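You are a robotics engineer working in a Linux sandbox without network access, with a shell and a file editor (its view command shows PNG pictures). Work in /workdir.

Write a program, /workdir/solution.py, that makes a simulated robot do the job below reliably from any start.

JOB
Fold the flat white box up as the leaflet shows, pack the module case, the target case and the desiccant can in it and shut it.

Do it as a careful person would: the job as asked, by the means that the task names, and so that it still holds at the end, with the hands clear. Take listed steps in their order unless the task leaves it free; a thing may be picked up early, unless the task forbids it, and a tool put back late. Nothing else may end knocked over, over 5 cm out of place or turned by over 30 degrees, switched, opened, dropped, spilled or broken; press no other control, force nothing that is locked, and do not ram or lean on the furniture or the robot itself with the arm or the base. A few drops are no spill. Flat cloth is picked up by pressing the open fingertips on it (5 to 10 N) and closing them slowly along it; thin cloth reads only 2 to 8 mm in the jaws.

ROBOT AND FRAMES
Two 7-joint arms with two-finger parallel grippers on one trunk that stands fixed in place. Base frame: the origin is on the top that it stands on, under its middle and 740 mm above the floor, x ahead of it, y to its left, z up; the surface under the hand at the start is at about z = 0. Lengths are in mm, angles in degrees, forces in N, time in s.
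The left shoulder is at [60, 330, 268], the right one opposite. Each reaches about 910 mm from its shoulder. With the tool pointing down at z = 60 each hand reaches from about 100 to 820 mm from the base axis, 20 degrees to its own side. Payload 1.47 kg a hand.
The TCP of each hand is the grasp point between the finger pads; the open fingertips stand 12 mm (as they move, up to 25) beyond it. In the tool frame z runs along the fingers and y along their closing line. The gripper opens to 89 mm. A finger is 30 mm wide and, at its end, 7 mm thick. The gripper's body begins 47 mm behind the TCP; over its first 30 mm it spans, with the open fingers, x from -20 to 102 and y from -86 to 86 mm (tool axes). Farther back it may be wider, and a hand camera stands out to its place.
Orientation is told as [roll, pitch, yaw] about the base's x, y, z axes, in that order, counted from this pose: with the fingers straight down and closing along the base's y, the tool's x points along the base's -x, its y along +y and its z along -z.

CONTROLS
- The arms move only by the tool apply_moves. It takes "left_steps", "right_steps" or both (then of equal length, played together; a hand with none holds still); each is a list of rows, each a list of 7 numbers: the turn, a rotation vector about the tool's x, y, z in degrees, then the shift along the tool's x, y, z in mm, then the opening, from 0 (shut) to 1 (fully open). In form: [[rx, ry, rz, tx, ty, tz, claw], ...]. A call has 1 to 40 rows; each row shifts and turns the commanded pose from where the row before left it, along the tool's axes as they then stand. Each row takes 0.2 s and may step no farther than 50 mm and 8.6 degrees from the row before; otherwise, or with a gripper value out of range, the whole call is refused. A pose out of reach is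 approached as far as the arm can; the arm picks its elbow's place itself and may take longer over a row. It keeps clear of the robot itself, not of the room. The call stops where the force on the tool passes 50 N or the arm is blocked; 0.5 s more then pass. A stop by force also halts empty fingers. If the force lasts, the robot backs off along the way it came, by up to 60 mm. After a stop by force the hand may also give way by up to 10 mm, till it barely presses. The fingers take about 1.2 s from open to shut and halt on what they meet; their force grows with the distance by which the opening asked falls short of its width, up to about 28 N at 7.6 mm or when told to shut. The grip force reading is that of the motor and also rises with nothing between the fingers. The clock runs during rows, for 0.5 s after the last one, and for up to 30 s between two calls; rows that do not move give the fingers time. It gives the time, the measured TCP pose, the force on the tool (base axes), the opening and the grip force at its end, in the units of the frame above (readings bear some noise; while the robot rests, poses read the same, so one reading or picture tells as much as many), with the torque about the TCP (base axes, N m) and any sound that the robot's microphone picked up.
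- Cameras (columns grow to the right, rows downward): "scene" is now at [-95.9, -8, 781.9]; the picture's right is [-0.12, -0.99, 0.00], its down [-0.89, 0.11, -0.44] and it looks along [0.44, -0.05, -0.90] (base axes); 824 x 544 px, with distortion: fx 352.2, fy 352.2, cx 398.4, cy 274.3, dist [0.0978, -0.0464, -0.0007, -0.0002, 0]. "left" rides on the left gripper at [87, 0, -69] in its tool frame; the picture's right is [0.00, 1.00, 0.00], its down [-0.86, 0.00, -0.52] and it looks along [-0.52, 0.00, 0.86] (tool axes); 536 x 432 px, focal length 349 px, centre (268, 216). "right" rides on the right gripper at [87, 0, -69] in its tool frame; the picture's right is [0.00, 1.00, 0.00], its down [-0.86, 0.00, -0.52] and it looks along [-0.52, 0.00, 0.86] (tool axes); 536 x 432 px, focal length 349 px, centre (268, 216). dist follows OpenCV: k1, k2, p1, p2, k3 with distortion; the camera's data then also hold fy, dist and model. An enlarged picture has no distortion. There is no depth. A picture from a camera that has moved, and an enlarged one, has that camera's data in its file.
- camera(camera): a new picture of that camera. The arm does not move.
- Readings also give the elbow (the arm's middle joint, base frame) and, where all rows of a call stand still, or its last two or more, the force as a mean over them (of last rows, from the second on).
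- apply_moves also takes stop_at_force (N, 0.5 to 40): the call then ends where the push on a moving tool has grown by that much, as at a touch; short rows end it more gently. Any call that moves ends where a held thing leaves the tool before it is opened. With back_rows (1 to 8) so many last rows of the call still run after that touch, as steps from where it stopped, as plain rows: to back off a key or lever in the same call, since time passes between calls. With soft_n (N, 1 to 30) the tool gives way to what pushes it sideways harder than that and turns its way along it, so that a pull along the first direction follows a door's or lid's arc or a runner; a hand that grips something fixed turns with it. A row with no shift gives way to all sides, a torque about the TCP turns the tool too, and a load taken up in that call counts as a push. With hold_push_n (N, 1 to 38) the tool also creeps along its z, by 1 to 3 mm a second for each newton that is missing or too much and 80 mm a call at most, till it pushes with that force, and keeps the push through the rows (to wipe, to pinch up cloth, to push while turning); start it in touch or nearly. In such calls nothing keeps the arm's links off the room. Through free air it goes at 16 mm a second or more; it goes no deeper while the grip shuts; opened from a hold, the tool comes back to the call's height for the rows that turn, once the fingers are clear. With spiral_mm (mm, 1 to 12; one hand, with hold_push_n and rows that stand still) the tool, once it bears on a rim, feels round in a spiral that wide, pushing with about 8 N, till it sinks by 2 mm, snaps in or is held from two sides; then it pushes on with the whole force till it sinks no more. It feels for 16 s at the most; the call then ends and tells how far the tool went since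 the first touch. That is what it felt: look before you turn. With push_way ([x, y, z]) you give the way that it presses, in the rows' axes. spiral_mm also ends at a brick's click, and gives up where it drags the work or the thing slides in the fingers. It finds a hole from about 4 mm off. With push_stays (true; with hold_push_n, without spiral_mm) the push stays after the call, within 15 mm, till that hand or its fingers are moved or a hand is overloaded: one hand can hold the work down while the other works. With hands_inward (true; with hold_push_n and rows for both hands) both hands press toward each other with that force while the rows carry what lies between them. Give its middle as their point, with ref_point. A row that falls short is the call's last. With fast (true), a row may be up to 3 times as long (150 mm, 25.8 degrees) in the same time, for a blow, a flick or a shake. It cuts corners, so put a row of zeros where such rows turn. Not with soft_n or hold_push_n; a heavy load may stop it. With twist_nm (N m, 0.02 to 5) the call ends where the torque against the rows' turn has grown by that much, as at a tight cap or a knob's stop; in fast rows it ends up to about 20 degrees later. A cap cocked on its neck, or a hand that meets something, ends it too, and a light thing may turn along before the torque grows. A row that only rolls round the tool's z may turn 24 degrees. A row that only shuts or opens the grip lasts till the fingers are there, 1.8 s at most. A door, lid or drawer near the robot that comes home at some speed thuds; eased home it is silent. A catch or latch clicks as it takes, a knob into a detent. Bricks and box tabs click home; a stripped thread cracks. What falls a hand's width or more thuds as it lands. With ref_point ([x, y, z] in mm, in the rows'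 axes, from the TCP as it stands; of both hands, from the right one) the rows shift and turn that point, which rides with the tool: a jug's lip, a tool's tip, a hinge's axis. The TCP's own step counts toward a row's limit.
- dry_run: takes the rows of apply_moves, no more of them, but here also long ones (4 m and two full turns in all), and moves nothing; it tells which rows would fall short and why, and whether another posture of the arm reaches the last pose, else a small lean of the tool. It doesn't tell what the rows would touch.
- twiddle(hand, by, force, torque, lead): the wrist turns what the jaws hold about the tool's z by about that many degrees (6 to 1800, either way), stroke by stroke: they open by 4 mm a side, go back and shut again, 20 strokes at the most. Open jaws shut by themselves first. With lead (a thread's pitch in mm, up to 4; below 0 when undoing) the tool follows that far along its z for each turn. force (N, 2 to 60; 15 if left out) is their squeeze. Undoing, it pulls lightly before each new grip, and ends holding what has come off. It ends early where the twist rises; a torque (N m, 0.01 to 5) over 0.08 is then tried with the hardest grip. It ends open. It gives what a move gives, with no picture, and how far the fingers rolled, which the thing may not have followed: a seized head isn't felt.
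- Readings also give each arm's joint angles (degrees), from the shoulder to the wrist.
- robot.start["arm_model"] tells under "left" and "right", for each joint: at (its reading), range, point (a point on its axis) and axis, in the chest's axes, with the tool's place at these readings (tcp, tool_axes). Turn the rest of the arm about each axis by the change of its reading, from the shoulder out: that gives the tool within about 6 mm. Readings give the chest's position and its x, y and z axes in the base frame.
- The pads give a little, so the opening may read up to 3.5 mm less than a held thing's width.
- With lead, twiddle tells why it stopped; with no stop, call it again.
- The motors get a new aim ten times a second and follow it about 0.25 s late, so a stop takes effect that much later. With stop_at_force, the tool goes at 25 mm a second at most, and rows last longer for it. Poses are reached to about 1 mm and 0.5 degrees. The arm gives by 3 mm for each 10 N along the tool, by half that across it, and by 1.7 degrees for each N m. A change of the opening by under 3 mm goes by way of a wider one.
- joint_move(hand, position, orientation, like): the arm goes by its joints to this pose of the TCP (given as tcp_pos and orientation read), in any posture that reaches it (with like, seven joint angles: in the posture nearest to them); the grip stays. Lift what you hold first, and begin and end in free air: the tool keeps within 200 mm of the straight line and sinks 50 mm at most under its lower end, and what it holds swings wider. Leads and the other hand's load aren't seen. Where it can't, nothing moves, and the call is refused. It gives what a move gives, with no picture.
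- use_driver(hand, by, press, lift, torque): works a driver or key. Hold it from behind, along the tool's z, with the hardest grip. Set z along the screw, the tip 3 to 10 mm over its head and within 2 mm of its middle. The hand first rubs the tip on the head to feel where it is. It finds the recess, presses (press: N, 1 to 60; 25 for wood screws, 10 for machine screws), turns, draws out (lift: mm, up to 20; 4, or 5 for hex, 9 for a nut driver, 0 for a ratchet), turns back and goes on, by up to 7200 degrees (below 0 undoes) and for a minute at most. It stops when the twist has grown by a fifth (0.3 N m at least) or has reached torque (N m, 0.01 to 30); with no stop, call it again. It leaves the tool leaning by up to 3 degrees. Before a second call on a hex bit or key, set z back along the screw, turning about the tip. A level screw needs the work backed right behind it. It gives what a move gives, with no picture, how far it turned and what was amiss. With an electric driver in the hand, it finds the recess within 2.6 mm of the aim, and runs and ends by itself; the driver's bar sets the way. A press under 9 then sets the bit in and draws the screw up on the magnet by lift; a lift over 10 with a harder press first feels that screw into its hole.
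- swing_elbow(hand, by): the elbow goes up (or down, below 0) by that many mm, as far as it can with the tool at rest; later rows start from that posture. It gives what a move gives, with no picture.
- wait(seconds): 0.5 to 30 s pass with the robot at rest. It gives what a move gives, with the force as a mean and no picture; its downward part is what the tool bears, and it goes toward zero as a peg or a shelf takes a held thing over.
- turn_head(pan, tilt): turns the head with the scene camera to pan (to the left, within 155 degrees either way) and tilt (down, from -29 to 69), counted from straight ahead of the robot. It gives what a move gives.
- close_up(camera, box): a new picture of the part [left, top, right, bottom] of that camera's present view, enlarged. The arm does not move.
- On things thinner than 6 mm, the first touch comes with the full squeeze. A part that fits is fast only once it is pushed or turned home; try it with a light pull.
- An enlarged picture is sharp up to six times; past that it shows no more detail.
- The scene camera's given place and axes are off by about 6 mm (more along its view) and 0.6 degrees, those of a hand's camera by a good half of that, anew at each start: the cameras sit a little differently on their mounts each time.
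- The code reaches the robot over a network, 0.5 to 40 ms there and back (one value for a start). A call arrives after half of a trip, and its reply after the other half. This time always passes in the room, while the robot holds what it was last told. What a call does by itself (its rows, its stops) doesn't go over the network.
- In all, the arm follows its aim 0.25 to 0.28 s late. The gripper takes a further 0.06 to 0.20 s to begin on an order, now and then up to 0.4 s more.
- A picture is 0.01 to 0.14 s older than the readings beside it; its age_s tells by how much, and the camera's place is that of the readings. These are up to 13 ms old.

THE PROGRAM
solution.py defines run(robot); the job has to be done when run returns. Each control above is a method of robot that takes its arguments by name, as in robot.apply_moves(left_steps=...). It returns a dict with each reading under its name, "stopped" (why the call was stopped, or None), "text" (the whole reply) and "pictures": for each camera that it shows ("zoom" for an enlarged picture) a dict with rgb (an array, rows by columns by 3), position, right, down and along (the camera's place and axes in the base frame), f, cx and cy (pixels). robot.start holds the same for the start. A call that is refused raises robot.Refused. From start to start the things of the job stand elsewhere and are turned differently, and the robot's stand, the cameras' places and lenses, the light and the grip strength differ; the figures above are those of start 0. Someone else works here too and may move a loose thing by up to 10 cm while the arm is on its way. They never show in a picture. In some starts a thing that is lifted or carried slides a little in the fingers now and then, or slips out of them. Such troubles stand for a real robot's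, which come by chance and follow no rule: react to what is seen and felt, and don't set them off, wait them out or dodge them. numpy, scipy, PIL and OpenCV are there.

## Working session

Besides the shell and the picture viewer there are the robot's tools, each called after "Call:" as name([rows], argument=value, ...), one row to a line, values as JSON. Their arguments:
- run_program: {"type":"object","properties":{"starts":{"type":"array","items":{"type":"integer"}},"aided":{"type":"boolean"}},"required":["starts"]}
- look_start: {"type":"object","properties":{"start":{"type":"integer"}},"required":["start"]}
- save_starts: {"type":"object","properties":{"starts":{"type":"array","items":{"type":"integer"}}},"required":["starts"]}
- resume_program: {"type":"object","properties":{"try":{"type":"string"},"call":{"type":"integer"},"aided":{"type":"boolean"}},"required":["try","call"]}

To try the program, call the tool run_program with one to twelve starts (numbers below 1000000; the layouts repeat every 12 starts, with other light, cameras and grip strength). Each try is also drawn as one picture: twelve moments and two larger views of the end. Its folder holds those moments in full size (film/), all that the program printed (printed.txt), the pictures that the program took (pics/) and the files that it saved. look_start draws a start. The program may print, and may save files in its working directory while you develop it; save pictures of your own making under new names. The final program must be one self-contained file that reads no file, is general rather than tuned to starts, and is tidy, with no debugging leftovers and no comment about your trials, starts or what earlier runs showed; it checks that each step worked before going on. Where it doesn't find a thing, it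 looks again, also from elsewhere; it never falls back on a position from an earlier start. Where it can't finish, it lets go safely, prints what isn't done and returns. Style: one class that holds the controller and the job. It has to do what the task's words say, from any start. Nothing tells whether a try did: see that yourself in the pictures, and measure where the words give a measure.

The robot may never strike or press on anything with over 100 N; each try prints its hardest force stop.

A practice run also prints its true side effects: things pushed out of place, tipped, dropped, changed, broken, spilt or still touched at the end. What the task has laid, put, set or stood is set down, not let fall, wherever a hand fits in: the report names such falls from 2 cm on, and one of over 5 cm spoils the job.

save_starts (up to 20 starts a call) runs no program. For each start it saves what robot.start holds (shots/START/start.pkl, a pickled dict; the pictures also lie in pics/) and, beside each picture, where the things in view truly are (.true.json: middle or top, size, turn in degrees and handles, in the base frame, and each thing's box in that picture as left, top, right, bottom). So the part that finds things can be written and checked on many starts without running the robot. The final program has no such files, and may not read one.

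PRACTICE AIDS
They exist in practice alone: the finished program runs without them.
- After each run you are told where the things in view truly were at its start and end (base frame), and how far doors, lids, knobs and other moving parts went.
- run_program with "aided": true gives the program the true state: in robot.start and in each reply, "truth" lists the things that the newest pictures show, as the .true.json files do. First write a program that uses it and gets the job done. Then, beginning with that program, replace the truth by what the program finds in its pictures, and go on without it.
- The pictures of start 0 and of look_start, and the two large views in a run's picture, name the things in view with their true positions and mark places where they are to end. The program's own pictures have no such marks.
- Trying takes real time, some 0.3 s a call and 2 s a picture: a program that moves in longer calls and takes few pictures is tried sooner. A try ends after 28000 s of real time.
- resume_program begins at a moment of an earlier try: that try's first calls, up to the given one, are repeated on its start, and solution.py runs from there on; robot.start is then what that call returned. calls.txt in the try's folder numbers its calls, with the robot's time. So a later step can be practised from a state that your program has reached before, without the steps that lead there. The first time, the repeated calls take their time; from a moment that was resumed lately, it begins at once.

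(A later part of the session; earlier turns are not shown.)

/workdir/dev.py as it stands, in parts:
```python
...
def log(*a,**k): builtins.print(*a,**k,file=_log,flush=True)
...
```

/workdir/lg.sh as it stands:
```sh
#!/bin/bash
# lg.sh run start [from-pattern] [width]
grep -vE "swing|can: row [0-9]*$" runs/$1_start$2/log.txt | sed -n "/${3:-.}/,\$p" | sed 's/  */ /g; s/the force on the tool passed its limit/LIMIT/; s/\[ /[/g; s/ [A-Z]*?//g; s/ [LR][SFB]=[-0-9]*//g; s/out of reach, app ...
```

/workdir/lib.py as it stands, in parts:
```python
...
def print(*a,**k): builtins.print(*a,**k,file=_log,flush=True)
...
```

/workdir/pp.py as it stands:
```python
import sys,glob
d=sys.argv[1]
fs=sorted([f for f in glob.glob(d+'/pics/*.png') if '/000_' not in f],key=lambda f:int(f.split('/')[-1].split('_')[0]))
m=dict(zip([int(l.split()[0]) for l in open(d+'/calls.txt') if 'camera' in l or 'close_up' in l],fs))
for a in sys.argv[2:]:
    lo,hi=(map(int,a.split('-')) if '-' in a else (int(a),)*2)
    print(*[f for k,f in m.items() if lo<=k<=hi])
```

View /workdir/m.png

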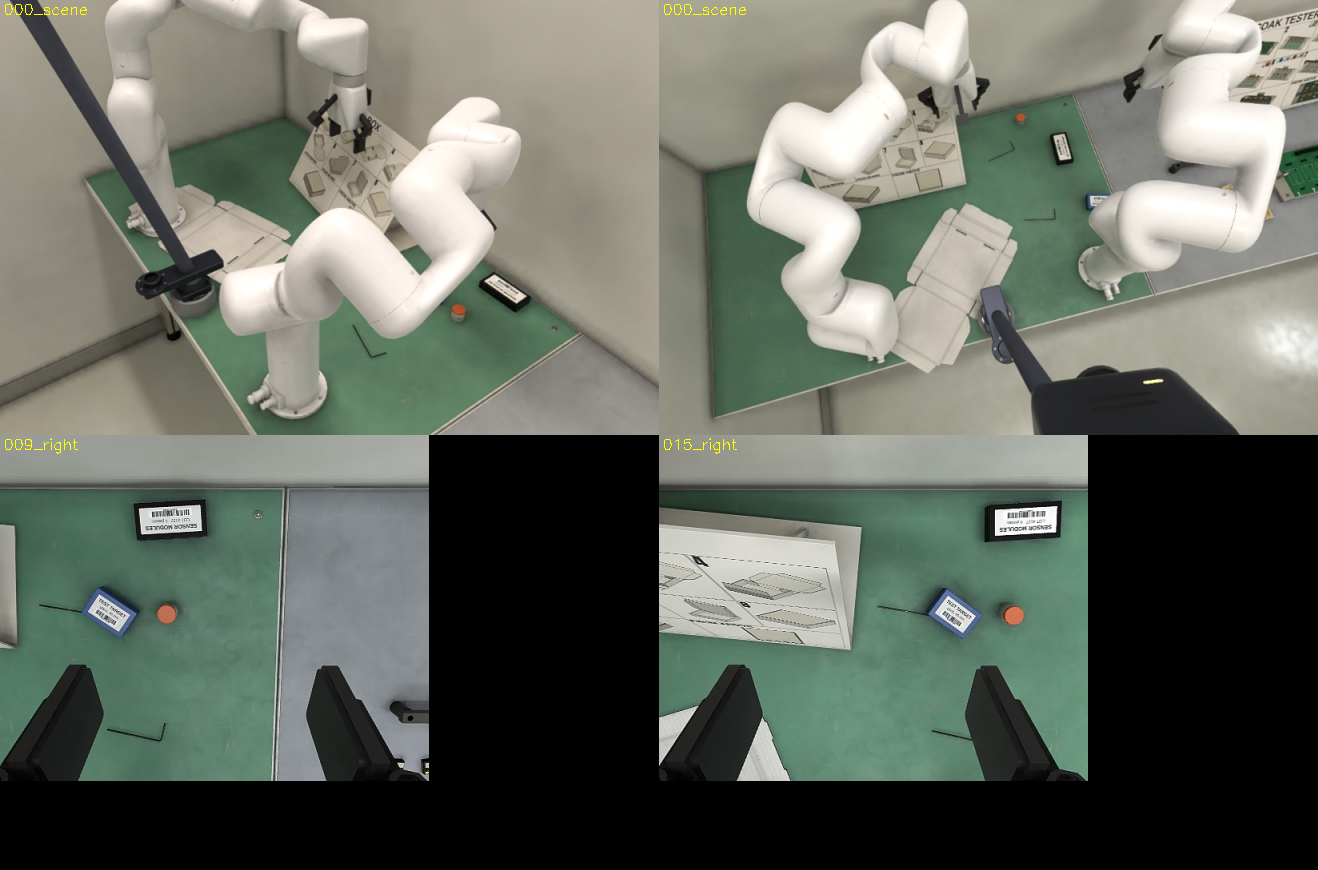

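```bash
cd /workdir
./lg.sh 060 27 "STEP fold_sides" 170 | grep -v located | head -50; grep -h -A3 lifted runs/060_start27/log.txt | grep -oE "^\[[0-9]+ [0-9]+s\] [a-z]+|[LR]S=[0-9]+" | tr '\n' ' ' | cut -c1-900
```

```text
[52 57s] STEP fold_sides () | [214, -83, 2] 35.0 0
[52 57s] stance 29 side 1 lifter left [90. 0. 0. 58. 110.2 29.9] | [214, -83, 2] 35.0 0
[73 93s] pin 5 r at[-62.8 58.8 3.1] F[-7.9 -0.1 28.2] w0.0 | [214, -82, 2] 35.0 0
[81 103s] edge 0.8 l at[140.6 58.2 0.3] F[-0.4 -0.4 0.2] w0.0 | [215, -82, 2] 35.0 0
[82 105s] edge 0.8 l at[137.9 57.9 0. ] F[-0.5 -0. -0.8] w0.0 | [215, -82, 2] 35.0 0
[83 106s] edge 1.1 l at[135.2 57.7 0.1] F[-0.4 -0.6 -0.5] w0.0 | [215, -82, 2] 35.0 0
[84 107s] edge 1.3 l at[133.3 58. -0.1] F[-0.6 -0.1 -0.2] w0.0 | [215, -82, 2] 35.0 0
[85 109s] edge 1.6 l at[131.3 57.8 1.8] F[1. 1. 2.] w0.0 | [215, -82, 2] 35.0 0
[86 110s] edge 0.9 l at[130.7 57.6 1.9] F[2.6 0.7 5.8] w0.0 | [215, -82, 2] 35.0 0
[87 111s] edge 0.2 l at[129.1 56.9 2.2] F[4.4 1.4 7. ] w0.0 | [215, -82, 2] 35.0 0
[88 113s] edge -0.5 l at[127.9 56.5 2.4] F[4.9 0.9 7.3] w0.0 | [215, -82, 2] 35.0 0
[89 114s] edge -1.2 l at[126.1 55.9 2.4] F[4.9 1.9 9.1] w0.0 | [215, -82, 2] 35.0 0
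[90 116s] rest | [215, -82, 2] 35.0 0
[92 122s] bent l at[73.9 58.4 14.9] F[-0. -0.2 -0.2] w0.0 r at[-61.8 58.9 3.3] F[-5.9 -1.5 26.9] w0.0 | [215, -82, 2] 35.0 0
[93 125s] after l at[114.8 58.6 22.3] F[0. 0. 0.2] w0.0 | [215, -82, 2] 35.0 0
[97 130s] edge 0.8 l at[140.3 58.3 1.4] F[-0.3 0.5 -0.4] w0.0 | [215, -82, 2] 35.0 0
[98 131s] edge 0.1 l at[137.9 57.9 0.3] F[0.1 0.5 0.6] w0.0 | [215, -82, 2] 35.0 0
[99 132s] edge 0.1 l at[135.3 58.8 0.2] F[-0.5 0.2 0.9] w0.0 | [215, -82, 2] 35.0 0
[100 134s] edge 0.3 l at[133.4 58.6 0.1] F[-0.2 -0.1 0.8] w0.0 | [215, -82, 2] 35.0 0
[101 135s] edge 0.4 l at[131.8 57.9 2. ] F[1.8 1. 3.8] w0.0 | [215, -82, 2] 35.0 0
[102 136s] edge -0.3 l at[130.8 57.5 2.3] F[2.3 1. 5.9] w0.0 | [215, -82, 2] 35.0 0
[103 138s] edge -1.0 l at[129.4 56.9 2.2] F[4.6 0.5 6.6] w0.0 | [215, -82, 2] 35.0 0
[104 139s] edge -1.7 l at[128.3 56.5 2.4] F[4.6 0.8 8.8] w0.0 | [215, -82, 2] 35.0 0
[105 140s] edge -2.4 l at[126.8 56.3 2.2] F[7. 2.7 12. ] w0.0 | [215, -82, 2] 35.0 0
[106 142s] rest | [215, -82, 2] 35.0 0
[108 149s] bent l at[74.1 58.6 15.2] F[0.2 0.7 -0.9] w0.0 r at[-61. 59.1 3.4] F[-4.2 -1.2 26.9] w0.0 | [215, -82, 2] 35.0 0
[109 151s] after l at[115.3 58.4 23. ] F[-0.1 0.9 -0.4] w0.0 | [215, -82, 2] 35.0 0
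[113 156s] edge 0.8 l at[139.9 58.9 0.6] F[-0.6 -0.5 -0.1] w0.0 | [215, -82, 2] 35.0 0
[114 157s] edge 0.6 l at[136.9 58.3 0.5] F[0.4 -0.5 0.1] w0.0 | [215, -82, 2] 35.0 0
[115 159s] edge 0.5 l at[135.4 58.7 0.5] F[-0.3 0.2 0.1] w0.0 | [215, -82, 2] 35.0 0
[116 160s] edge 0.4 l at[133.6 58.4 0.5] F[0.8 0.8 -0.2] w0.0 | [215, -82, 2] 35.0 0
[117 161s] edge 0.3 l at[131.6 57.3 1.8] F[1.9 1.2 5.3] w0.0 | [215, -82, 2] 35.0 0
[118 163s] edge -0.3 l at[130.3 57.3 2.6] F[1.9 0.8 4. ] w0.0 | [215, -82, 2] 35.0 0
[119 164s] edge -1.0 l at[129.1 56.9 2.3] F[4.6 1.7 6.5] w0.0 | [215, -82, 2] 35.0 0
[120 166s] edge -1.7 l at[127.4 56.2 2.5] F[5.4 2.3 8.4] w0.0 | [215, -82, 2] 35.0 0
[121 167s] edge -2.4 l at[126.3 56.1 2.6] F[7.3 1.9 11.5] w0.0 | [215, -82, 2] 35.0 0
[122 168s] rest | [215, -82, 2] 35.0 0
[124 175s] bent l at[73.7 59. 15.4] F[-0.5 -0.2 0.5] w0.0 r at[-60.9 59.3 3.2] F[-3.7 -1.2 25.1] w0.0 | [216, -82, 2] 35.0 0
[125 178s] after l at[114.7 58.9 22.3] F[0.7 -0. 0.2] w0.0 | [216, -82, 2] 35.0 0
[125 178s] TROUBLE a side would not come up l at[114.7 58.9 22.3] F[0.7 -0. 0.2] w0.0 r at[-60.7 59.3 3.2] F[-5. -1.2 25.9] w0.0 | [216, -82, 2] 35.0 0
[143 205s] stance 29 side 1 lifter left [90. 0. 0. 58. 108.2 32.3] | [216, -81, 2] 35.0 0
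[162 236s] pin 5 r at[-63.6 58.3 3.2] F[-8.3 -0.4 27.7] w0.2 | [216, -81, 2] 35.0 0
[169 245s] edge 0.8 l at[140.3 58.2 1.6] F[0.8 0.9 -0.1] w0.0 | [216, -81, 2] 35.0 0
[170 246s] edge 0.1 l at[137.4 57.6 1.3] F[0.5 1. 0.5] w0.0 | [216, -81, 2] 35.0 0
[171 247s] edge -0.6 l at[135.1 57.4 0.4] F[-0.1 -0. 0.6] w0.0 | [216, -81, 2] 35.0 0
[172 249s] edge -0.6 l at[133.6 57.6 0.3] F[0.3 0.4 0.3] w0.0 | [216, -81, 2] 35.0 0
[173 250s] edge -0.5 l at[131.4 57.9 1.4] F[1.7 1. 3.4] w0.0 | [216, -81, 2] 35.0 0
[174 251s] edge -1.1 l at[131.1 57.7 1.4] F[3.1 1.9 5.2] w0.0 | [216, -81, 2] 35.0 0
[175 253s] edge -1.5 l at[129.1 56.8 1.8] F[4.9 1.7 8. ] w0.0 | [216, -81, 2] 35.0 0
[176 254s] edge -2.0 l at[127.7 56.2 2.5] F[4.9 1.2 7.8] w0.0 | [216, -81, 2] 35.0 0
[285 432s] lifted [286 434s] rest [288 441s] bent [289 444s] after 
```

```bash
cd /workdir && cat > eg.py <<'E'
import re,glob,sys
num=lambda s:[float(x) for x in s.split()]
for d in sorted(glob.glob(f'runs/{sys.argv[1]}_start*')):
    L=open(d+'/log.txt').read().split('\n'); cur=[]; step=''
    for l in L:
        if 'STEP' in l: step=l.split()[3][:6]
        m=re.search(r'\] (edge|squeeze|lifted|rest|bent|low)(.*)',l)
        if not m: continue
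        H=re.findall(r'([lr]) at\[([^\]]*)\] F\[([^\]]*)\]',l)
        if m[1]=='edge': cur.append(('e',H[0][0],num(H[0][1]),num(H[0][2]))); hand=H[0][0]
        elif m[1]=='squeeze': h=[x for x in H if x[0]==hand][0]; cur.append(('s',hand,num(h[1]),num(h[2])))
        elif m[1]=='lifted': cur.append(('L',hand,num(H[0][1]),num(H[0][2])))
        elif m[1]=='rest':
            k=0 if step=='fold_s' else 1
            e=[c for c in cur if c[0]=='e']; i=next((i for i,c in enumerate(e) if abs(c[3][k])>1.3 or c[3][2]>1.9 and i>2),len(e)-1)
            f=lambda c:f"{abs(c[2][k]):.0f},{c[2][2]:.1f}({abs(c[3][k]):.0f},{c[3][2]:.0f})"
            ang=' '.join(re.findall(r'(?:[LR]S)=\d+' if k==0 else r'(?:WT|IW)=\d+',l))
            print(d[-2:],step[:4],hand,*[f(c) for c in e[max(0,i-1):i+2]],'|',*[f(c) for c in cur if c[0]=='s'][-3:],'|',*[f(c) for c in cur if c[0]=='L'],ang); cur=[]
E
python3 eg.py 060
```

```text
24 fold r 134,1.1(1,-0) 132,-0.1(2,0) 132,0.9(3,-1) | 130,4.0(17,-1) 129,4.0(16,-0) 129,4.4(19,1) | 84,39.2(3,8) LS=48
24 fold l 133,0.5(1,1) 132,0.4(2,-1) 132,1.0(5,-1) | 131,3.3(12,-0) 130,4.6(17,-1) 129,5.4(18,-0) | 87,39.2(4,9) LS=80 RS=46
24 crea r 176,2.7(0,3) 174,2.0(2,5) 172,2.1(2,6) | 169,2.0(9,12) 168,2.0(10,13) | 137,37.9(0,-0) 
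24 crea r 176,2.4(2,5) 175,2.2(3,6) | 171,0.9(9,5) 171,0.8(12,6) | 143,41.7(10,14) WT=22 IW=2
25 fold r 132,1.0(1,1) 132,1.6(2,5) 132,1.6(3,5) | | 
25 fold r 133,0.7(1,1) 132,1.4(1,5) 132,1.8(2,5) | | 
25 fold r 133,1.5(0,2) 131,2.3(0,4) 131,2.2(3,7) | | 
25 fold r 132,0.1(1,-0) 131,2.5(1,3) 130,2.1(3,5) | | 
25 fold r 133,-0.2(0,2) 132,0.5(3,0) 132,0.9(7,-0) | 132,1.0(7,-1) 131,3.8(12,-1) 130,4.8(20,1) | 90,39.2(3,9) RS=45
25 fold l 132,0.5(0,0) 132,0.6(3,-0) | 132,1.1(3,0) 131,0.3(11,0) 130,-0.1(17,1) | 87,39.1(2,10) LS=46 RS=79
25 crea r 173,0.6(0,0) 172,-0.1(2,4) 170,-0.1(1,1) | 169,0.1(3,-0) 168,0.1(15,4) 168,0.0(13,3) | 136,42.0(5,7) WT=28
26 fold l 133,0.1(0,1) 132,1.2(6,0) | 132,1.9(5,-1) 131,3.5(14,-2) 123,2.8(1,3) | 
26 fold l 133,1.1(0,0) 132,2.0(2,4) 131,1.9(4,6) | | 
26 fold l 135,0.1(0,0) 133,0.9(2,2) 132,2.0(1,3) | | 
26 fold l 132,0.7(1,1) 131,2.5(1,3) 131,2.2(4,7) | | 
26 fold l 132,0.8(1,2) 132,2.1(2,5) 131,2.0(4,8) | | 
26 fold l 134,0.4(0,0) 133,1.7(2,3) 132,1.9(3,6) | | 
26 fold l 133,1.1(1,2) 132,1.7(2,4) 131,2.3(4,6) | | 
26 fold l 134,0.1(1,0) 133,0.6(6,-1) | 132,2.9(12,-0) 131,3.7(17,-1) 131,4.2(17,0) | 90,39.1(4,8) LS=44
26 fold l 134,1.2(1,-0) 134,0.7(3,-1) 133,0.7(4,-0) | 134,1.5(6,-1) 132,2.9(11,1) 131,4.7(18,-1) | 88,39.1(4,8) LS=80 RS=47
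26 crea r 169,1.3(1,0) 168,1.9(4,6) 167,1.9(6,10) | | 
26 crea r 171,0.8(1,-0) 170,0.2(3,0) 169,0.1(6,1) | 169,0.8(6,-0) 169,0.7(10,-0) | 138,40.6(0,-1) 
26 crea r 170,0.2(1,-1) 169,0.0(6,2) | 169,0.3(8,0) 169,0.5(7,0) 168,0.1(12,1) | 137,39.9(0,-1) 
26 crea r 171,0.3(0,-0) 171,0.3(5,0) | 171,0.5(4,-0) 170,0.0(12,2) | 140,40.2(4,2) WT=26
27 fold l 133,-0.1(1,-0) 131,1.8(1,2) 131,1.9(3,6) | | 
27 fold l 133,0.1(0,1) 132,2.0(2,4) 131,2.3(2,6) | | 
27 fold l 134,0.5(1,-0) 132,1.8(2,5) 130,2.6(2,4) | | 
27 fold l 134,0.3(0,0) 131,1.4(2,3) 131,1.4(3,5) | | 
27 fold l 136,0.8(0,-1) 133,0.4(2,1) 131,0.2(2,3) | | 
27 fold l 135,0.2(1,0) 133,0.4(2,-1) 131,2.1(2,3) | | 
27 fold l 133,0.7(0,-1) 131,1.4(2,4) 130,2.0(4,7) | | 
27 fold l 135,0.1(0,0) 133,1.0(2,-0) 132,0.1(5,-0) | 132,1.9(11,-0) 131,1.9(16,-1) 131,2.1(18,0) | 88,34.6(0,-1) 
27 fold l 134,0.2(0,1) 132,2.0(1,3) 130,2.1(4,7) | | 
28 fold l 135,0.3(0,-0) 133,-0.2(2,0) 132,1.5(5,0) | 131,2.7(11,-2) 131,3.6(15,0) 130,4.5(18,-1) | 89,39.1(4,10) RS=45
28 fold l 134,1.0(1,0) 133,0.0(2,1) 132,-0.1(2,1) | 131,0.5(4,-1) 130,0.2(13,0) 130,-0.1(18,2) | 87,39.2(4,9) LS=46 RS=80
28 crea r 172,1.2(0,0) 170,0.0(3,2) 169,0.4(7,0) | 169,0.4(6,-1) 168,-0.1(15,3) 168,-0.1(11,2) | 140,41.0(6,7) WT=24
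29 fold r 132,0.3(0,0) 132,0.5(2,-1) 132,1.1(3,-1) | 131,2.2(10,-0) 130,4.4(15,-0) 113,2.7(0,3) | 
29 fold r 132,1.3(1,1) 130,2.2(2,4) 129,2.1(3,6) | | 
29 fold r 134,1.4(1,-1) 132,0.6(1,2) 132,1.6(2,4) | | 
29 fold r 134,0.0(0,0) 132,0.2(3,1) 132,0.6(4,-0) | 131,3.9(14,0) 130,4.4(17,0) 130,5.1(18,0) | 86,35.4(4,-0) RS=51
29 fold l 133,0.2(0,-0) 131,1.3(1,2) 130,2.1(2,4) | | RS=80
29 fold l 134,0.5(0,-0) 132,0.3(2,0) 132,0.2(6,2) | 132,0.0(10,2) 131,0.1(15,3) 130,0.1(19,3) | 87,38.8(3,12) LS=47 RS=80
29 crea r 169,0.1(0,1) 169,0.0(6,2) | 169,0.0(6,2) 168,-0.1(16,4) 168,0.0(11,0) | 138,40.8(7,8) WT=25
30 fold r 132,0.4(0,-0) 131,1.1(1,3) 130,1.5(2,4) | | 
30 fold r 131,1.1(1,1) 130,2.0(1,5) 129,2.2(3,4) | | 
30 fold r 133,0.1(1,0) 132,0.1(3,0) 131,0.2(6,-1) | 131,1.4(5,-0) 130,2.0(12,0) 130,3.2(17,1) | 86,39.3(3,8) RS=47
30 fold l 134,0.9(0,-0) 133,-0.1(2,-1) 133,0.4(6,-0) | 132,0.0(10,0) 131,0.0(16,1) 130,-0.2(19,1) | 87,39.1(3,10) LS=47 RS=79
30 crea r 171,0.5(0,1) 169,2.1(4,6) 167,2.2(5,10) | | 
30 crea r 173,0.8(0,-0) 172,-0.1(3,4) 171,-0.1(4,2) | 170,0.2(7,0) 170,0.0(10,1) | 139,41.3(7,8) WT=26
31 fold r 132,0.8(0,-0) 131,1.6(2,4) 130,2.2(2,4) | | 
31 fold r 132,0.5(0,0) 131,2.2(2,3) 130,2.5(2,3) | | 
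31 fold r 133,-0.3(1,1) 132,-0.1(1,0) 132,0.1(6,0) | 132,0.9(4,-0) 131,2.2(12,-1) 130,3.7(18,0) | 87,39.2(3,8) LS=47
31 fold l 134,0.9(1,1) 133,1.8(2,2) 132,2.3(2,4) | | LS=80
31 fold l 136,0.0(0,-0) 134,0.3(2,0) 134,1.4(5,-1) | 134,1.4(6,-2) 133,3.7(12,-1) 132,5.3(17,0) | 89,39.6(3,5) LS=80 RS=46
31 crea r 169,0.1(1,-1) 169,0.1(5,1) | 169,0.1(5,-1) 168,0.0(12,2) | 139,41.3(5,4) WT=24
33 fold l 133,0.6(0,1) 132,1.4(2,4) 131,1.7(3,8) | | 
33 fold l 134,0.4(0,0) 132,1.2(2,2) 131,2.1(3,6) | | 
33 fold l 135,0.1(0,-0) 134,0.2(2,-1) 132,2.3(2,4) | | 
33 fold l 133,0.6(1,0) 131,1.7(0,6) 130,2.0(4,8) | | 
33 fold l 135,0.9(0,1) 133,0.1(2,0) 132,0.6(6,-1) | 132,1.6(4,-1) 131,2.8(16,0) 130,3.0(18,-1) | 91,39.1(3,12) RS=45
33 fold l 134,0.0(1,-1) 133,0.0(4,2) 133,0.3(8,-1) | 133,0.3(7,-0) 132,0.0(16,1) 131,0.1(18,1) | 89,35.5(3,1) LS=47 RS=80
33 crea r 178,2.7(1,4) 176,2.2(3,5) 173,2.2(1,5) | 169,-0.1(9,4) 168,0.0(11,-1) | 139,40.6(7,8) WT=24
34 fold l 134,-0.2(0,0) 133,1.2(4,-1) | 133,1.6(3,-2) 132,4.8(10,-1) 130,6.4(18,1) | 89,39.5(5,7) LS=45 RS=2
34 fold l 141,2.2(3,6) 138,-0.3(0,0) | 134,2.0(6,-0) 133,3.3(12,-2) 132,4.5(18,-0) | 88,35.5(4,0) LS=80 RS=50
34 crea r 178,2.7(0,2) 176,2.2(3,6) 173,2.1(1,6) | 169,-0.1(9,1) 169,-0.1(14,5) 169,-0.1(14,5) | 140,40.5(6,6) WT=25
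35 fold l 133,0.5(0,-0) 132,0.9(1,2) 131,2.0(4,6) | | 
35 fold l 133,0.2(0,0) 131,2.4(1,4) 130,2.0(4,7) | | 
35 fold l 135,0.9(1,1) 134,-0.3(2,1) 133,0.6(5,-0) | 133,0.6(5,-2) 131,2.5(14,-0) 131,2.5(19,0) | 91,38.6(4,14) RS=45
35 fold l 132,-0.1(1,0) 130,1.9(1,2) 130,2.0(3,6) | | RS=80
35 fold l 133,0.0(0,-0) 132,0.1(3,0) 131,0.4(7,-1) | 130,0.6(14,0) 130,0.4(16,2) 129,0.4(18,1) | 86,38.9(3,10) LS=46 RS=80
35 crea r 172,0.0(1,-1) 170,0.7(3,0) 170,0.0(8,1) | 170,0.3(6,0) 169,0.2(13,1) | 140,41.6(5,4) WT=24
```

```bash
cd /workdir && awk '/def meet_edge|def lift_panel/,/@staticmethod/' runs/055_start32/solution.py | head -60; grep -hE "\] (mat|edge|land|down|touch)" runs/05[45]_start*/log.txt | sed 's/  */ /g; s/|.*//' | head -40
```

```text
    def meet_edge(self, hand, spot, reach, push):
        """Slides a finger over the mat to a panel's edge and presses on that.

        Gives how much farther out than expected the edge is and how far the arm gives for each newton, or None if
        the finger slipped over the edge."""
        outward = spot(1, 0)[0] - spot(0, 0)[0]
        self.move(hand, spot(reach + 7, 20), spot(reach + 7, 6), step=8)
        self.move(hand, spot(reach + 7, 0), step=3)
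        for out in reach - np.arange(-1, 12, 3):
            self.move(hand, self.aim[hand], spot(out, 0), step=1.2, hold_push_n=2)
            self.note("edge", hand)
            if self.force(hand) @ outward > 3.5:
                break
        for _ in range(5):
            self.move(hand, *[spot(out, 2)] * 4)
            (place, axes), aim = self.pose(hand), self.aim[hand]
            force = self.force(hand) @ outward
            given = (place - aim[0] + tip_length(0) * (axes - aim[1])[:, 2]) @ outward
            give = np.clip(given / max(force, 1), 0.25, 0.8)
            self.note(f"squeeze {out - reach:.1f} {given:.1f} {force:.1f}", *HANDS)
            if force < 1.5 and self.where(hand)[2] > 2.3:
                break
            out -= np.clip(give * (push - force), -6, 6)
            if abs(push - force) < 2:
                return out + give * push - reach, give
        return None

    def lift_panel(self, hand, spot, path):
        """Takes a flat panel up by friction on its edge, through these (out, z, push)."""
        outward, (reach, _, push) = spot(1, 0)[0] - spot(0, 0)[0], path[0]
        self.travel(hand, spot(reach + 7, 20), 75)
        for harder in (1.0, 1.05, 1.15):
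            edge, bent = self.meet_edge(hand, spot, reach, harder * push), False
            if edge:
                offset, give = edge
                arc = [spot(out + offset - give * harder * force, z) for out, z, force in path]
                self.move(hand, *arc[:4], step=3)
                self.note("lifted", hand)
                bent = self.force(hand) @ outward > 2
                if bent:
                    self.move(hand, *arc[4:], step=3)
                    self.note("on", hand)
            self.move(hand, spot(reach + 8, 0.8 * reach), step=8)
            self.settle(hand)
            self.note("rest")
            if bent:
                return
        raise Failure("a panel would not come up")

    @staticmethod
[82 105s] edge r at[-130.6 29.8 0.2] F[-5. -1.5 0.9] w0.0 
[204 293s] edge l at[130.6 -57.8 -0.2] F[6.3 0.5 1.8] w0.1 
[301 476s] edge r at[ 20.9 -165.1 2.7] F[ 0.1 0.2 -0.1] w0.0 
[337 520s] edge r at[ 20.5 -165.1 2.8] F[-1. -0.4 3. ] w0.1 
[373 564s] edge r at[ 20.4 -166. 3. ] F[-0.4 0.3 0.5] w0.2 
[84 106s] edge r at[131.4 0.5 -0.2] F[ 8.2 -0.8 -0.1] w0.0 
[188 259s] edge r at[-130.7 28.9 -0.1] F[-7.8 -0.5 3.1] w0.3 
[340 507s] edge r at[ 4.3 -168.5 0.1] F[ 1.8 -2.7 1.7] w0.0 
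[82 99s] edge l at[-132.1 30. -0.1] F[-7.5 -2.3 2.4] w0.0 
[199 276s] edge l at[131.9 -58.1 0. ] F[ 7.3 -0.7 2.3] w0.0 
[368 574s] edge r at[ 11.2 -169.4 0. ] F[ 2.7 -10.3 4.4] w0.0 
[82 104s] edge l at[130.8 58.5 0.3] F[ 6.9 -0.2 0.9] w0.1 
[90 117s] edge l at[130.3 58.4 0.5] F[6.9 0.3 1.4] w0.1 
[186 259s] edge l at[-131.1 -58.3 0. ] F[-6.8 2.4 5.7] w0.0 
[278 435s] edge r at[ 7.4 -170.2 -0.2] F[ 2.9 -12.7 5.2] w0.0 
[83 104s] edge r at[131.4 56.6 -0.1] F[5.4 0.3 0.7] w0.0 
[192 262s] edge r at[-130.8 31.2 0. ] F[-4.5 -1.8 3.1] w0.0 
[293 447s] edge r at[ 2.5 -168.4 0. ] F[ 0.2 -9. 6.3] w0.0 
[84 107s] edge r at[-130.2 -0.2 -0.1] F[-3.4 0.7 0.1] w0.1 
[97 128s] edge r at[-128.8 1. -0.1] F[-1.6 0.8 2.3] w0.1 
[106 143s] edge r at[-127.1 -0.2 -0.3] F[-0.3 -0.6 -0.4] w0.1 
[151 209s] edge r at[-131.1 -1.1 -0.1] F[-7. 0.1 1.2] w0.0 
[165 233s] edge r at[-128.3 0.4 0.1] F[-2. -0.1 3.2] w0.0 
[174 250s] edge r at[-128.3 -0.1 0. ] F[-2. 2. 3.6] w0.0 
[219 319s] edge r at[-130.7 0.6 0. ] F[-6.9 0.4 1.7] w0.0 
[331 489s] edge l at[132. -57.3 -0.1] F[6.3 0.7 1.5] w0.1 
[494 767s] edge r at[ 9.7 -169.4 -0.1] F[ 2.9 -7.4 2.8] w0.0 
[79 103s] edge l at[131.4 -0.5 0. ] F[ 6.9 -0.5 1. ] w0.1 
[172 243s] edge l at[-130.5 -58.2 -0.3] F[-6.1 1.1 4.3] w0.0 
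[267 422s] edge r at[ 10.5 -169.6 -0.3] F[ 3.7 -10.4 4.6] w0.1 
[82 101s] edge r at[-133.4 29.8 0. ] F[-2.7 0.4 2.3] w0.1 
[83 102s] edge r at[-131.1 30. -0.1] F[-3.3 -0.8 0.4] w0.1 
[84 104s] edge r at[-130.5 30.1 0.4] F[-7. -2.6 -0.3] w0.1 
[207 296s] edge l at[133.6 -58.8 -0.2] F[2. 0.2 2.4] w0.0 
[208 297s] edge l at[132.1 -58.6 -0.2] F[ 4.2 -1.1 1.4] w0.0 
[303 475s] edge r at[ 24.9 -172.2 2.1] F[-0.7 -2.6 1.6] w0.0 
[304 476s] edge r at[ 25.4 -167.8 2.9] F[-0.2 -1.3 2.5] w0.0 
[305 478s] edge r at[ 25.2 -164.6 2.8] F[-1.6 -1. 3.6] w0.0 
[306 479s] edge r at[ 25.3 -161.6 2.9] F[ 0.4 -2.1 2.3] w0.0 
[307 480s] edge r at[ 25.4 -158.8 2.9] F[-0.4 -2. 1.9] w0.0 
```

```bash
cd /workdir && ./lg.sh 060 24 "STEP crease_back" 175 | sed '/STEP pack/,$d' | sed 's/FW=[0-9]* //; s/WT=[0-9]* //; s/IW=[0-9]* //; s/TROUBLE \(.\{40\}\).*|/TROUBLE \1|/'; ./lg.sh 060 30 "STEP fold_wing" 175 | sed '/STEP pack/,$d' | sed 's/FW=[0-9]* //; s/WT=[0-9]* //; s/IW=[0-9]* //; s/TROUBLE \(.\{40\}\).*|/TROUBLE \1|/' | head -12
```

```text
[407 670s] STEP crease_back () | [229, 17, 2] 0.0 0
[415 678s] pinched the front wall r at[1.1 -78.1 7.6] F[0.7 -0.1 -0.5] w9.3 | [228, 18, 2] 0.0 0
[416 681s] slid r at[1.2 -77.2 7.7] F[-0.8 0.4 4. ] w9.3 | [240, -68, 2] 0.0 0
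[417 688s] tipped r at[0.4 3.1 141. ] F[0.1 -0.4 3.5] w9.9 | BW=58 [239, -30, 71] 0.0 58
[419 696s] back r at[0.7 -78. 7.4] F[0.3 -0.5 3.5] w9.3 | [239, -69, 2] 0.0 0
[421 699s] STEP fold_wing (1,) | [239, -69, 2] 0.0 0
[425 702s] located [239.3 -68.8 0.4] 0.96 | BW=23 [239, -69, 2] 0.0 0
[441 725s] pin 8 r at[-0.2 -35.5 2.8] F[3.4 1.8 13.4] w0.1 | BW=24 [239, -69, 2] 0.0 0
[441 725s] TROUBLE the box could not be held down l at[82.9| BW=24 [239, -69, 2
[452 738s] located [240.3 -68.8 0.3] 0.95 | BW=23 [239, -69, 2] 0.0 0
[455 741s] located [240.6 -68.6 0.4] 0.96 | BW=23 [239, -69, 2] 0.0 0
[471 763s] pin 8 r at[0.4 -35.8 2.8] F[2.8 3.7 14.3] w0.2 | BW=24 [239, -68, 2] 0.0 0
[471 763s] TROUBLE the box could not be held down l at[82.2| BW=24 [239, -68, 2] 
[482 776s] located [240.4 -68.6 0.4] 0.98 | BW=23 [239, -68, 2] 0.0 0
[485 778s] located [241.1 -68.3 0.3] 0.92 | BW=23 [239, -68, 2] 0.0 0
[499 796s] pin 7 r at[-1.1 -35. 2.6] F[-0.9 0.3 23.6] w0.0 | BW=24 [239, -68, 1] 0.0 0
[508 814s] fetched l at[46.6 63. 206.9] F[-0.1 -0.1 -0.6] w50.0 | BW=83 [240, -68, 2] 0.0 0
[511 819s] pinched the wing l at[106.9 87.3 159. ] F[0.6 0.1 0.3] w2.6 | BW=84 [240, -68, 2] 0.0 0
[512 824s] twist l at[77.7 63.5 158.9] F[-5.8 -0.1 -0.3] w3.2 | BW=80 LID=9 RW=98 [240, -68, 2] 0.0 0
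[520 843s] fetched l at[45.1 63.3 207. ] F[0.2 0.9 -0.1] w50.1 | BW=83 LID=6 RW=56 [241, -68, 1] 0.0 0
[528 862s] pinched the doubled wing l at[76. 85.8 160.9] F[3.6 1.1 0. ] w5.7 | BW=86 LID=6 RW=172 [238, -66, 2] 2.0 0
[535 877s] STEP fold_wing (-1,) | BW=37 [238, -67, 2] 2.0 0
[539 881s] located [239.7 -66.8 1.6] 0.92 | BW=36 RW=103 [238, -67, 2] 2.0 0
[554 900s] pin 8 r at[0.1 -34.3 2.8] F[-0.8 -1.3 25.2] w0.1 | BW=37 [238, -66, 1] 2.0 0
[560 911s] fetched l at[45.4 62.7 207.1] F[-0.1 -0.2 0. ] w50.0 | BW=84 RW=103 [239, -66, 1] 2.0 0
[563 918s] pinched the wing l at[-105.7 87.4 161. ] F[0.6 -0.1 0.8] w2.8 | BW=84 [238, -66, 2] 2.0 0
[564 923s] twist l at[-79.3 63.7 160.8] F[-2.1 1.6 -0.3] w3.0 | BW=85 LID=6 LW=100 [239, -66, 1] 1.0 0
 <570> ELBOW [-86.4, 419.5, 512.9]
[572 942s] fetched l at[44.7 63.7 207.4] F[-0.3 -0.2 -1. ] w50.3 | BW=84 RW=103 [239, -66, 2] 1.0 0
[580 958s] pinched the doubled wing l at[-76.9 84.1 160.2] F[-6.4 0.8 0.8] w31.5 | BW=80 LID=10 LW=107 [243, -63, 2] -2.0 0
[580 958s] TROUBLE the doubled wing is not between the fing| BW=80 
[593 978s] located [251.9 -69.3 -4.8] 0.99 | BW=41 LW=60 RW=103 [252, -69, 2] -5.0 0
[601 986s] pinched the front wall r at[1.4 -78.2 8. ] F[0.3 0.1 0.3] w9.7 | [252, -69, 2] -5.0 0
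[602 987s] slid r at[1.1 -77.6 8.2] F[0.1 -0.4 0.5] w9.2 | BW=39 [240, -68, 2] 0.0 0
[608 993s] located [241.1 -68.7 -0.3] 0.96 | BW=38 LW=60 RW=103 [240, -68, 2] 0.0 0
[621 1009s] pin 6 r at[0. -33.9 2.8] F[-0.1 -0.7 22.5] w0.0 | BW=39 [240, -68, 1] 0.0 0
 <625> ELBOW [-74.2, 420.9, 519.1]
[627 1021s] fetched l at[44.6 62.1 206.7] F[-0.3 1.3 -0.3] w50.2 | BW=84 RW=103 [240, -68, 2] 0.0 0
[635 1041s] pinched the doubled wing l at[-75.5 84.4 159.6] F[-3.1 0.4 0.6] w6.0 | BW=86 LID=5 LW=172 [242, -68, 2] -1.0 0
[642 1058s] STEP bend_flap () | BW=36 [241, -68, 2] -1.0 0
[646 1062s] located [242.6 -67.9 -1.2] 0.94 | BW=36 LW=103 RW=102 [241, -68, 2] -1.0 0
[658 1076s] pin 5 r at[0.6 -34.7 2.8] F[-0.4 -2.1 22. ] w0.0 | BW=36 [242, -68, 2] -1.0 0
 <662> ELBOW [-64.9, 425.6, 522.0]
[664 1088s] fetched l at[45.1 63.7 205.9] F[-0.1 -0.7 0.3] w49.6 | BW=84 LID=6 RW=102 [242, -68, 2] -1.0 0
[667 1092s] pinched the flap l at[30.6 86.1 198.7] F[0.9 0.1 0.4] w3.4 | BW=84 LID=6 RW=102 [242, -67, 2] -1.0 0
[668 1097s] flap l at[30.7 242.5 106.6] F[2.4 1.4 1.7] w3.4 | BW=31 RW=102 FL=102 [242, -67, 1] -1.0 0
[433 697s] STEP fold_wing (1,) | BW=24 [255, -70, 2] 0.0 0
[437 701s] located [256.4 -69.6 0. ] 0.75 | BW=24 [255, -70, 2] 0.0 0
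[450 717s] pin 6 r at[-0.6 -34.5 2.5] F[-1.2 -1.5 25.2] w0.0 | BW=24 [255, -70, 1] 0.0 0
[459 736s] fetched l at[45. 61.5 205.4] F[-0.4 -0.1 0.6] w50.0 | BW=84 LID=6 [255, -69, 1] 0.0 0
[462 742s] pinched the wing l at[104.9 86.7 158.1] F[-0.7 -0.2 0.6] w2.8 | BW=84 LID=6 [255, -69, 2] 0.0 0
[463 747s] twist l at[77.5 63.3 158.1] F[-4.4 0.1 0.7] w3.2 | BW=83 LID=6 RW=99 [256, -69, 2] 0.0 0
[471 767s] fetched l at[44.5 64. 205.3] F[-0.1 -0.5 0. ] w50.0 | BW=84 LID=6 RW=56 [256, -69, 2] 0.0 0
 <477> stopped in row 6 (left hand): the held thing left the tool; the commanded pose is now the measured one
 <478> stopped in row 4 (left hand): the held thing left the tool; the commanded pose is now the measured one
[481 785s] pinched the doubled wing l at[73.7 83.3 159.9] F[0.7 0.8 -0.1] w0.3 | BW=39 RW=60 [227, -85, 2] 3.0 0
[481 785s] TROUBLE the doubled wing is not between the fing| BW=39 RW
[493 801s] located [227.6 -84.6 3. ] 0.66 | BW=39 RW=60 [227, -85, 2] 3.0 0
```

```bash
cd /workdir && for s in 24 25 26 29 30 31 33 34 35; do echo -n "$s: "; grep -E "\] pin [0-9]|LIMIT|passed its" runs/060_start$s/log.txt | sed -E 's/.*pin ([0-9]) ([lr]) at.*F\[ *([-0-9.]+) +([-0-9.]+) +([-0-9.]+) *\].*/\2\1:\5/; s/.*passed its.*/LIMIT/' | tr '\n' ' '; echo; done; grep -hE "twist|doubled wing l" runs/060_start*/log.txt | sed 's/  */ /g; s/ [A-Z]*?//g; s/ [LR][SFB]=[-0-9]*//g; s/FW=[0-9]* //; s/WT=[0-9]* //; s/IW=[0-9]* //; s/pinched the doubled//' | cut -c1-130 | grep -v twist
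```

```text
24: l6:27.6 r8:29.1 r6:14.3 l6:17.7 l4:24.5 l1:26.6 l0:26.5 l7:28.5 r8:13.4 r8:14.3 r7:23.6 r8:25.2 r6:22.5 r5:22. 
25: l8:26.6 l8:25.6 r5:27.9 r4:14.8 l4:14.3 l6:26.2 l1:26.4 l8:30.6 r7:25.4 r8:8.7 r5:23.8 r3:23.6 LIMIT LIMIT 
26: r8:28. r8:25.9 r5:27. r6:28. r4:13.6 l4:14.1 l5:25. l0:24.1 l0:25.1 l6:23.7 l0:24.3 l7:28.4 r6:22.4 r8:25.8 r5:24.3 r6:22.4 
29: l5:28.1 l5:26.7 LIMIT LIMIT l6:28.2 r6:27.8 r4:15.3 l8:18.5 l2:24.2 l4:25.5 LIMIT l8:25.8 l6:28.9 r5:22.9 r7:25.7 r5:22.3 r7:23.3 
30: l8:29.8 r6:27. r3:14.4 l3:14.6 l5:24.2 l2:28.4 l3:26.2 l5:27.9 r6:25.2 r6:23.1 r5:23.3 r5:22.2 
31: l5:26.7 r6:27.2 r6:15.9 l4:14. l4:24.1 l1:25.3 l7:28.8 r8:24.7 r8:19.3 r8:12.4 r8:25. 
33: r6:28.6 r6:27.1 r8:29.1 r6:15.4 l4:14.7 l5:24.5 l1:24.4 l7:28.7 r4:21.8 r8:23.5 r5:24.6 LIMIT LIMIT LIMIT 
34: r8:27.9 r6:26.8 r5:14.6 l4:14.8 l5:23.7 l1:26.4 l5:27.7 r8:23.4 r5:21.6 r6:24.6 
35: r6:27. r6:27. r6:15.6 l4:14.8 l4:24.5 l0:25.4 l5:28.4 r8:21.8 r5:23.5 r4:23.3 
[528 862s]  wing l at[ 76. 85.8 160.9] F[3.6 1.1 0. ] w5.7 | BW=86 LID=6 RW=172 [238, -66, 2] 2.0 0
[580 958s]  wing l at[-76.9 84.1 160.2] F[-6.4 0.8 0.8] w31.5 | BW=80 LID=10 LW=107 [243, -63, 2] -2.0 0
[635 1041s]  wing l at[-75.5 84.4 159.6] F[-3.1 0.4 0.6] w6.0 | BW=86 LID=5 LW=172 [242, -68, 2] -1.0 0
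[547 882s]  wing l at[ 75.2 86.1 160.5] F[2.7 0.5 1.1] w5.6 | BW=86 LID=5 RW=172 [255, -68, 2] 2.0 0
[626 1015s]  wing l at[-75.9 80.4 159.5] F[-7.4 0.1 2.6] w31.9 | BW=80 LID=10 LW=83 [258, -66, 2] 0.0 0
[712 1144s]  wing l at[ 76.5 85.9 159.3] F[4.4 2.1 0.5] w5.7 | BW=86 LID=6 RW=172 [254, -65, 2] 2.0 0
[765 1246s]  wing l at[-75.2 83.4 158.1] F[-4.9 0.1 1. ] w9.2 | BW=84 LID=6 LW=163 [256, -65, 1] 2.0 0
[807 1309s]  wing l at[-73.8 82.8 159.4] F[-3.2 1.1 1.4] w6.0 | BW=84 LID=6 LW=172 [260, -69, 1] 1.0 0
[668 1066s]  wing l at[ 75.7 85.9 159.8] F[4.4 0.7 0.9] w5.7 | BW=87 LID=4 RW=172 [253, -65, 2] 1.0 0
[720 1163s]  wing l at[-74.6 83.4 160.6] F[-1.3 1.2 0.7] w32.7 | BW=82 LID=8 LW=102 FL=2 [253, -66, 2] -3.0 0
[763 1227s]  wing l at[-74.3 84.1 161. ] F[-2.8 1. 2.7] w5.1 | BW=85 LID=6 LW=172 [261, -72, 2] -3.0 0
[481 785s]  wing l at[ 73.7 83.3 159.9] F[ 0.7 0.8 -0.1] w0.3 | BW=39 RW=60 [227, -85, 2] 3.0 0
[540 863s]  wing l at[ 76.4 84.6 161.6] F[ 4.9 1.6 -0.2] w5.2 | BW=88 LID=4 RW=172 [252, -68, 2] 2.0 0
[589 956s]  wing l at[-76.3 85.7 157. ] F[-3.3 -0.4 0.6] w5.8 | BW=84 LID=7 LW=172 [255, -67, 2] 2.0 0
[486 805s]  wing l at[ 75. 83.5 160.6] F[3.1 0. 0. ] w6.0 | BW=85 LID=6 RW=172 [256, -69, 2] 0.0 0
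[539 903s]  wing l at[-74.8 83.6 157.1] F[-2. 1. 0.4] w6.0 | BW=85 LID=6 LW=172 [257, -69, 2] -1.0 0
[538 886s]  wing l at[ 76.6 84.5 160.4] F[4.5 2.1 0.8] w5.1 | BW=85 LID=2 RW=172 [256, -67, 2] 2.0 0
[592 992s]  wing l at[-74.2 84.7 160.4] F[-4. 2.6 0.8] w5.7 | BW=86 LID=2 LW=172 [265, -65, 2] -1.0 0
[484 803s]  wing l at[ 75. 83.1 158.7] F[2.3 0.9 0.4] w7.9 | BW=84 LID=6 RW=168 [261, -68, 1] 1.0 0
[533 896s]  wing l at[-74.4 84.5 159.6] F[-3.3 0.9 0.7] w6.1 | BW=84 LID=6 LW=172 [262, -68, 2] 0.0 0
[462 764s]  wing l at[ 76.3 85. 161.6] F[ 6.4 1.3 -1.1] w5.1 | BW=87 LID=5 RW=172 [250, -73, 2] 3.0 0
[512 860s]  wing l at[-74.2 84. 160.7] F[-1. 1.4 2.4] w5.2 | BW=85 LID=6 LW=168 [263, -74, 2] 1.0 0
```

```bash
cd /workdir && for s in 25 29; do ./lg.sh 060 $s . 260 | grep -B2 -A1 LIMIT | sed 's/FW=[0-9]* //; s/WT=[0-9]* //; s/IW=[0-9]* //; s/TROUBLE \(.\{20\}\).* l at/TROUBLE \1 l at/' | cut -c1-170; done; sed 's/  */ /g; s/|.*//' runs/058_start31/log.txt | cut -c1-110 | head -50
```

```text
[658 1058s] fetched l at[46.5 61.6 208.4] F[-0.7 -0.2 0. ] w49.5 | BW=84 LID=6 RW=101 [256, -73, 2] 3.0 0
 <664> stopped in row 6 (left hand): the held thing left the tool; the commanded pose is now the measured one
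 <666> stopped in row 4 (right hand): LIMIT at 50 N 
[666 1074s] TROUBLE the left hand was he l at[-79.1 81.4 160.9] F[1.1 0.6 0.8] w31.6 r at[-1.9 -33.2 3.5] F[-1.1 0.8 1.8] w0.2 | BW=80 LID=9 LW=77 [251, -77, 2] -3.0 0
[182 262s] squeeze -9.0 8.4 10.5 l at[-62.4 57.6 3.3] F[-2.5 0.5 25.3] w0.0 r at[131.2 57.8 2.4] F[10.5 0.7 -0.7] w0.0 | [152, 61, 2] 4.0 0
[183 263s] squeeze -15.0 13.7 17.7 l at[-62.5 57.5 3.3] F[-3.6 0.3 26. ] w0.0 r at[130.4 57.6 3.4] F[17.7 1.8 -0.1] w0.0 | [152, 60, 2] 4.0 0
 <184> stopped in row 8 (left hand): LIMIT at 50 N 
[184 265s] TROUBLE the right hand was h l at[-62.8 58. 3.8] F[-1.5 1.3 3.6] w0.0 r at[123.6 58.1 15.5] F[-0.3 0.2 0.3] w0.0 | [152, 60, 2] 4.0 0
--
 <480> stopped in row 6 (right hand): the held thing left the tool; the commanded pose is now the measured one
[481 768s] raise r at[-0.1 -101.1 55.6] F[0.9 -5. -0.5] w3.0 | IW=-2 [245, 18, 2] -1.0 0
 <485> stopped in row 12 (left hand): LIMIT at 50 N 
[485 777s] TROUBLE the right hand was h l at[10.3 26.6 4.2] F[0.6 2.1 2.7] w5.1 r at[-0.8 -116.2 23. ] F[-0.1 -0.3 -1. ] w0.0 | [246, 34, 2] -1.0 0
[52 60s] stance 30 side -1 lifter right [90. 90. 0. 0. 84.6 37.5]
 <57> swing left 140 [304.2 155.4 117.6] [-20.2, -45.1, 59.0, 158.6, 46.4, 55.9, 71.7]
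 <58> swing left 15 [304.1 155.9 117.6] [8.0, -29.0, 30.5, 161.3, 19.6, 43.4, 91.9] by 56 from J3 59.0 1.3s [-
 <60> swing left 30 [149.8 42.4 46.4] [32.8, -14.5, 47.1, 164.8, 15.3, 24.0, 142.6] by 14 from J3 64.6 1.1s [ 
[63 77s] z4 l at[63.2 0.7 3.5] F[ 0.7 -0. 0.2] w0.0
[64 78s] z3 l at[63. 0.9 3. ] F[ 0.4 -0. 1.1] w0.0
[65 79s] z2 l at[63.3 0.9 2.8] F[ 2.1 -1.4 4.7] w0.0
[66 80s] z1 l at[63.3 1. 2.6] F[ 2. -4.4 10. ] w0.0
[67 81s] z0 l at[63.3 1. 2.5] F[ 1.2 -6.5 13.4] w0.0
[68 82s] z-1 l at[63.3 1. 2.5] F[ 1.1 -5.8 13.4] w0.0
[69 83s] z-2 l at[63.3 1.1 2.4] F[ 2.1 -6.7 17.8] w0.0
[70 84s] z-3 l at[63.3 1.1 2.3] F[ 3.5 -9.4 24.4] w0.0
[71 84s] z-4 l at[62.9 1. 2.4] F[ 4.7 -11.9 31.5] w0.0
[72 87s] wait l at[62.9 1.2 2.4] F[ 4.5 -11.8 31.1] w0.0
[73 90s] wait l at[62.8 1.4 2.4] F[ 6.7 -15.7 39. ] w0.0
[74 92s] wait l at[62.9 1.9 2.3] F[ 5.3 -15.5 39.2] w0.0
[75 95s] other l at[62.7 2.2 2.3] F[ 5.4 -15.2 37.7] w0.0
[76 97s] other l at[62.7 2.4 2.3] F[ 4.9 -14.3 36.7] w0.0
[77 100s] other l at[62.5 2.4 2.2] F[ 4.1 -13.6 36.2] w0.0
[78 101s] self l at[62.5 2.5 2.2] F[ 4.2 -13.2 36.5] w0.0
[79 102s] self l at[62.4 2.6 2.2] F[ 3.9 -12.3 36. ] w0.0
[80 105s] both l at[62.3 2.7 2.2] F[ 5.3 -13.1 35.9] w0.0
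[81 107s] both l at[62.2 2.9 2.2] F[ 4.4 -11. 35. ] w0.0
[83 118s] wait l at[62.1 3.3 2.5] F[ 4.6 -11.2 33.6] w0.0
[89 126s] pin l at[63.4 1.7 2.5] F[ 0.4 -1.8 23.3] w0.0
[90 127s] stay l at[63.4 1.8 2.4] F[ 3.1 -7.4 35.2] w0.0
[91 129s] stay l at[63.4 1.8 2.4] F[ 2.5 -7.6 35.6] w0.0
[92 130s] stay l at[63.4 1.8 2.5] F[ 0.3 -2.9 24.6] w0.0
[93 131s] stay l at[63.4 1.8 2.5] F[ 1.1 -1.5 24.6] w0.0
[94 132s] stay l at[63.4 1.8 2.5] F[-0.3 -1.3 23.1] w0.0
[95 133s] stay l at[63.4 1.9 2.4] F[ 1.8 -6.5 33.6] w0.0
[96 135s] stay l at[63.4 1.9 2.4] F[ 1.8 -6.5 33.5] w0.0
[97 136s] stay l at[63.4 1.9 2.4] F[ 2.1 -6.9 35. ] w0.0
END 97
```

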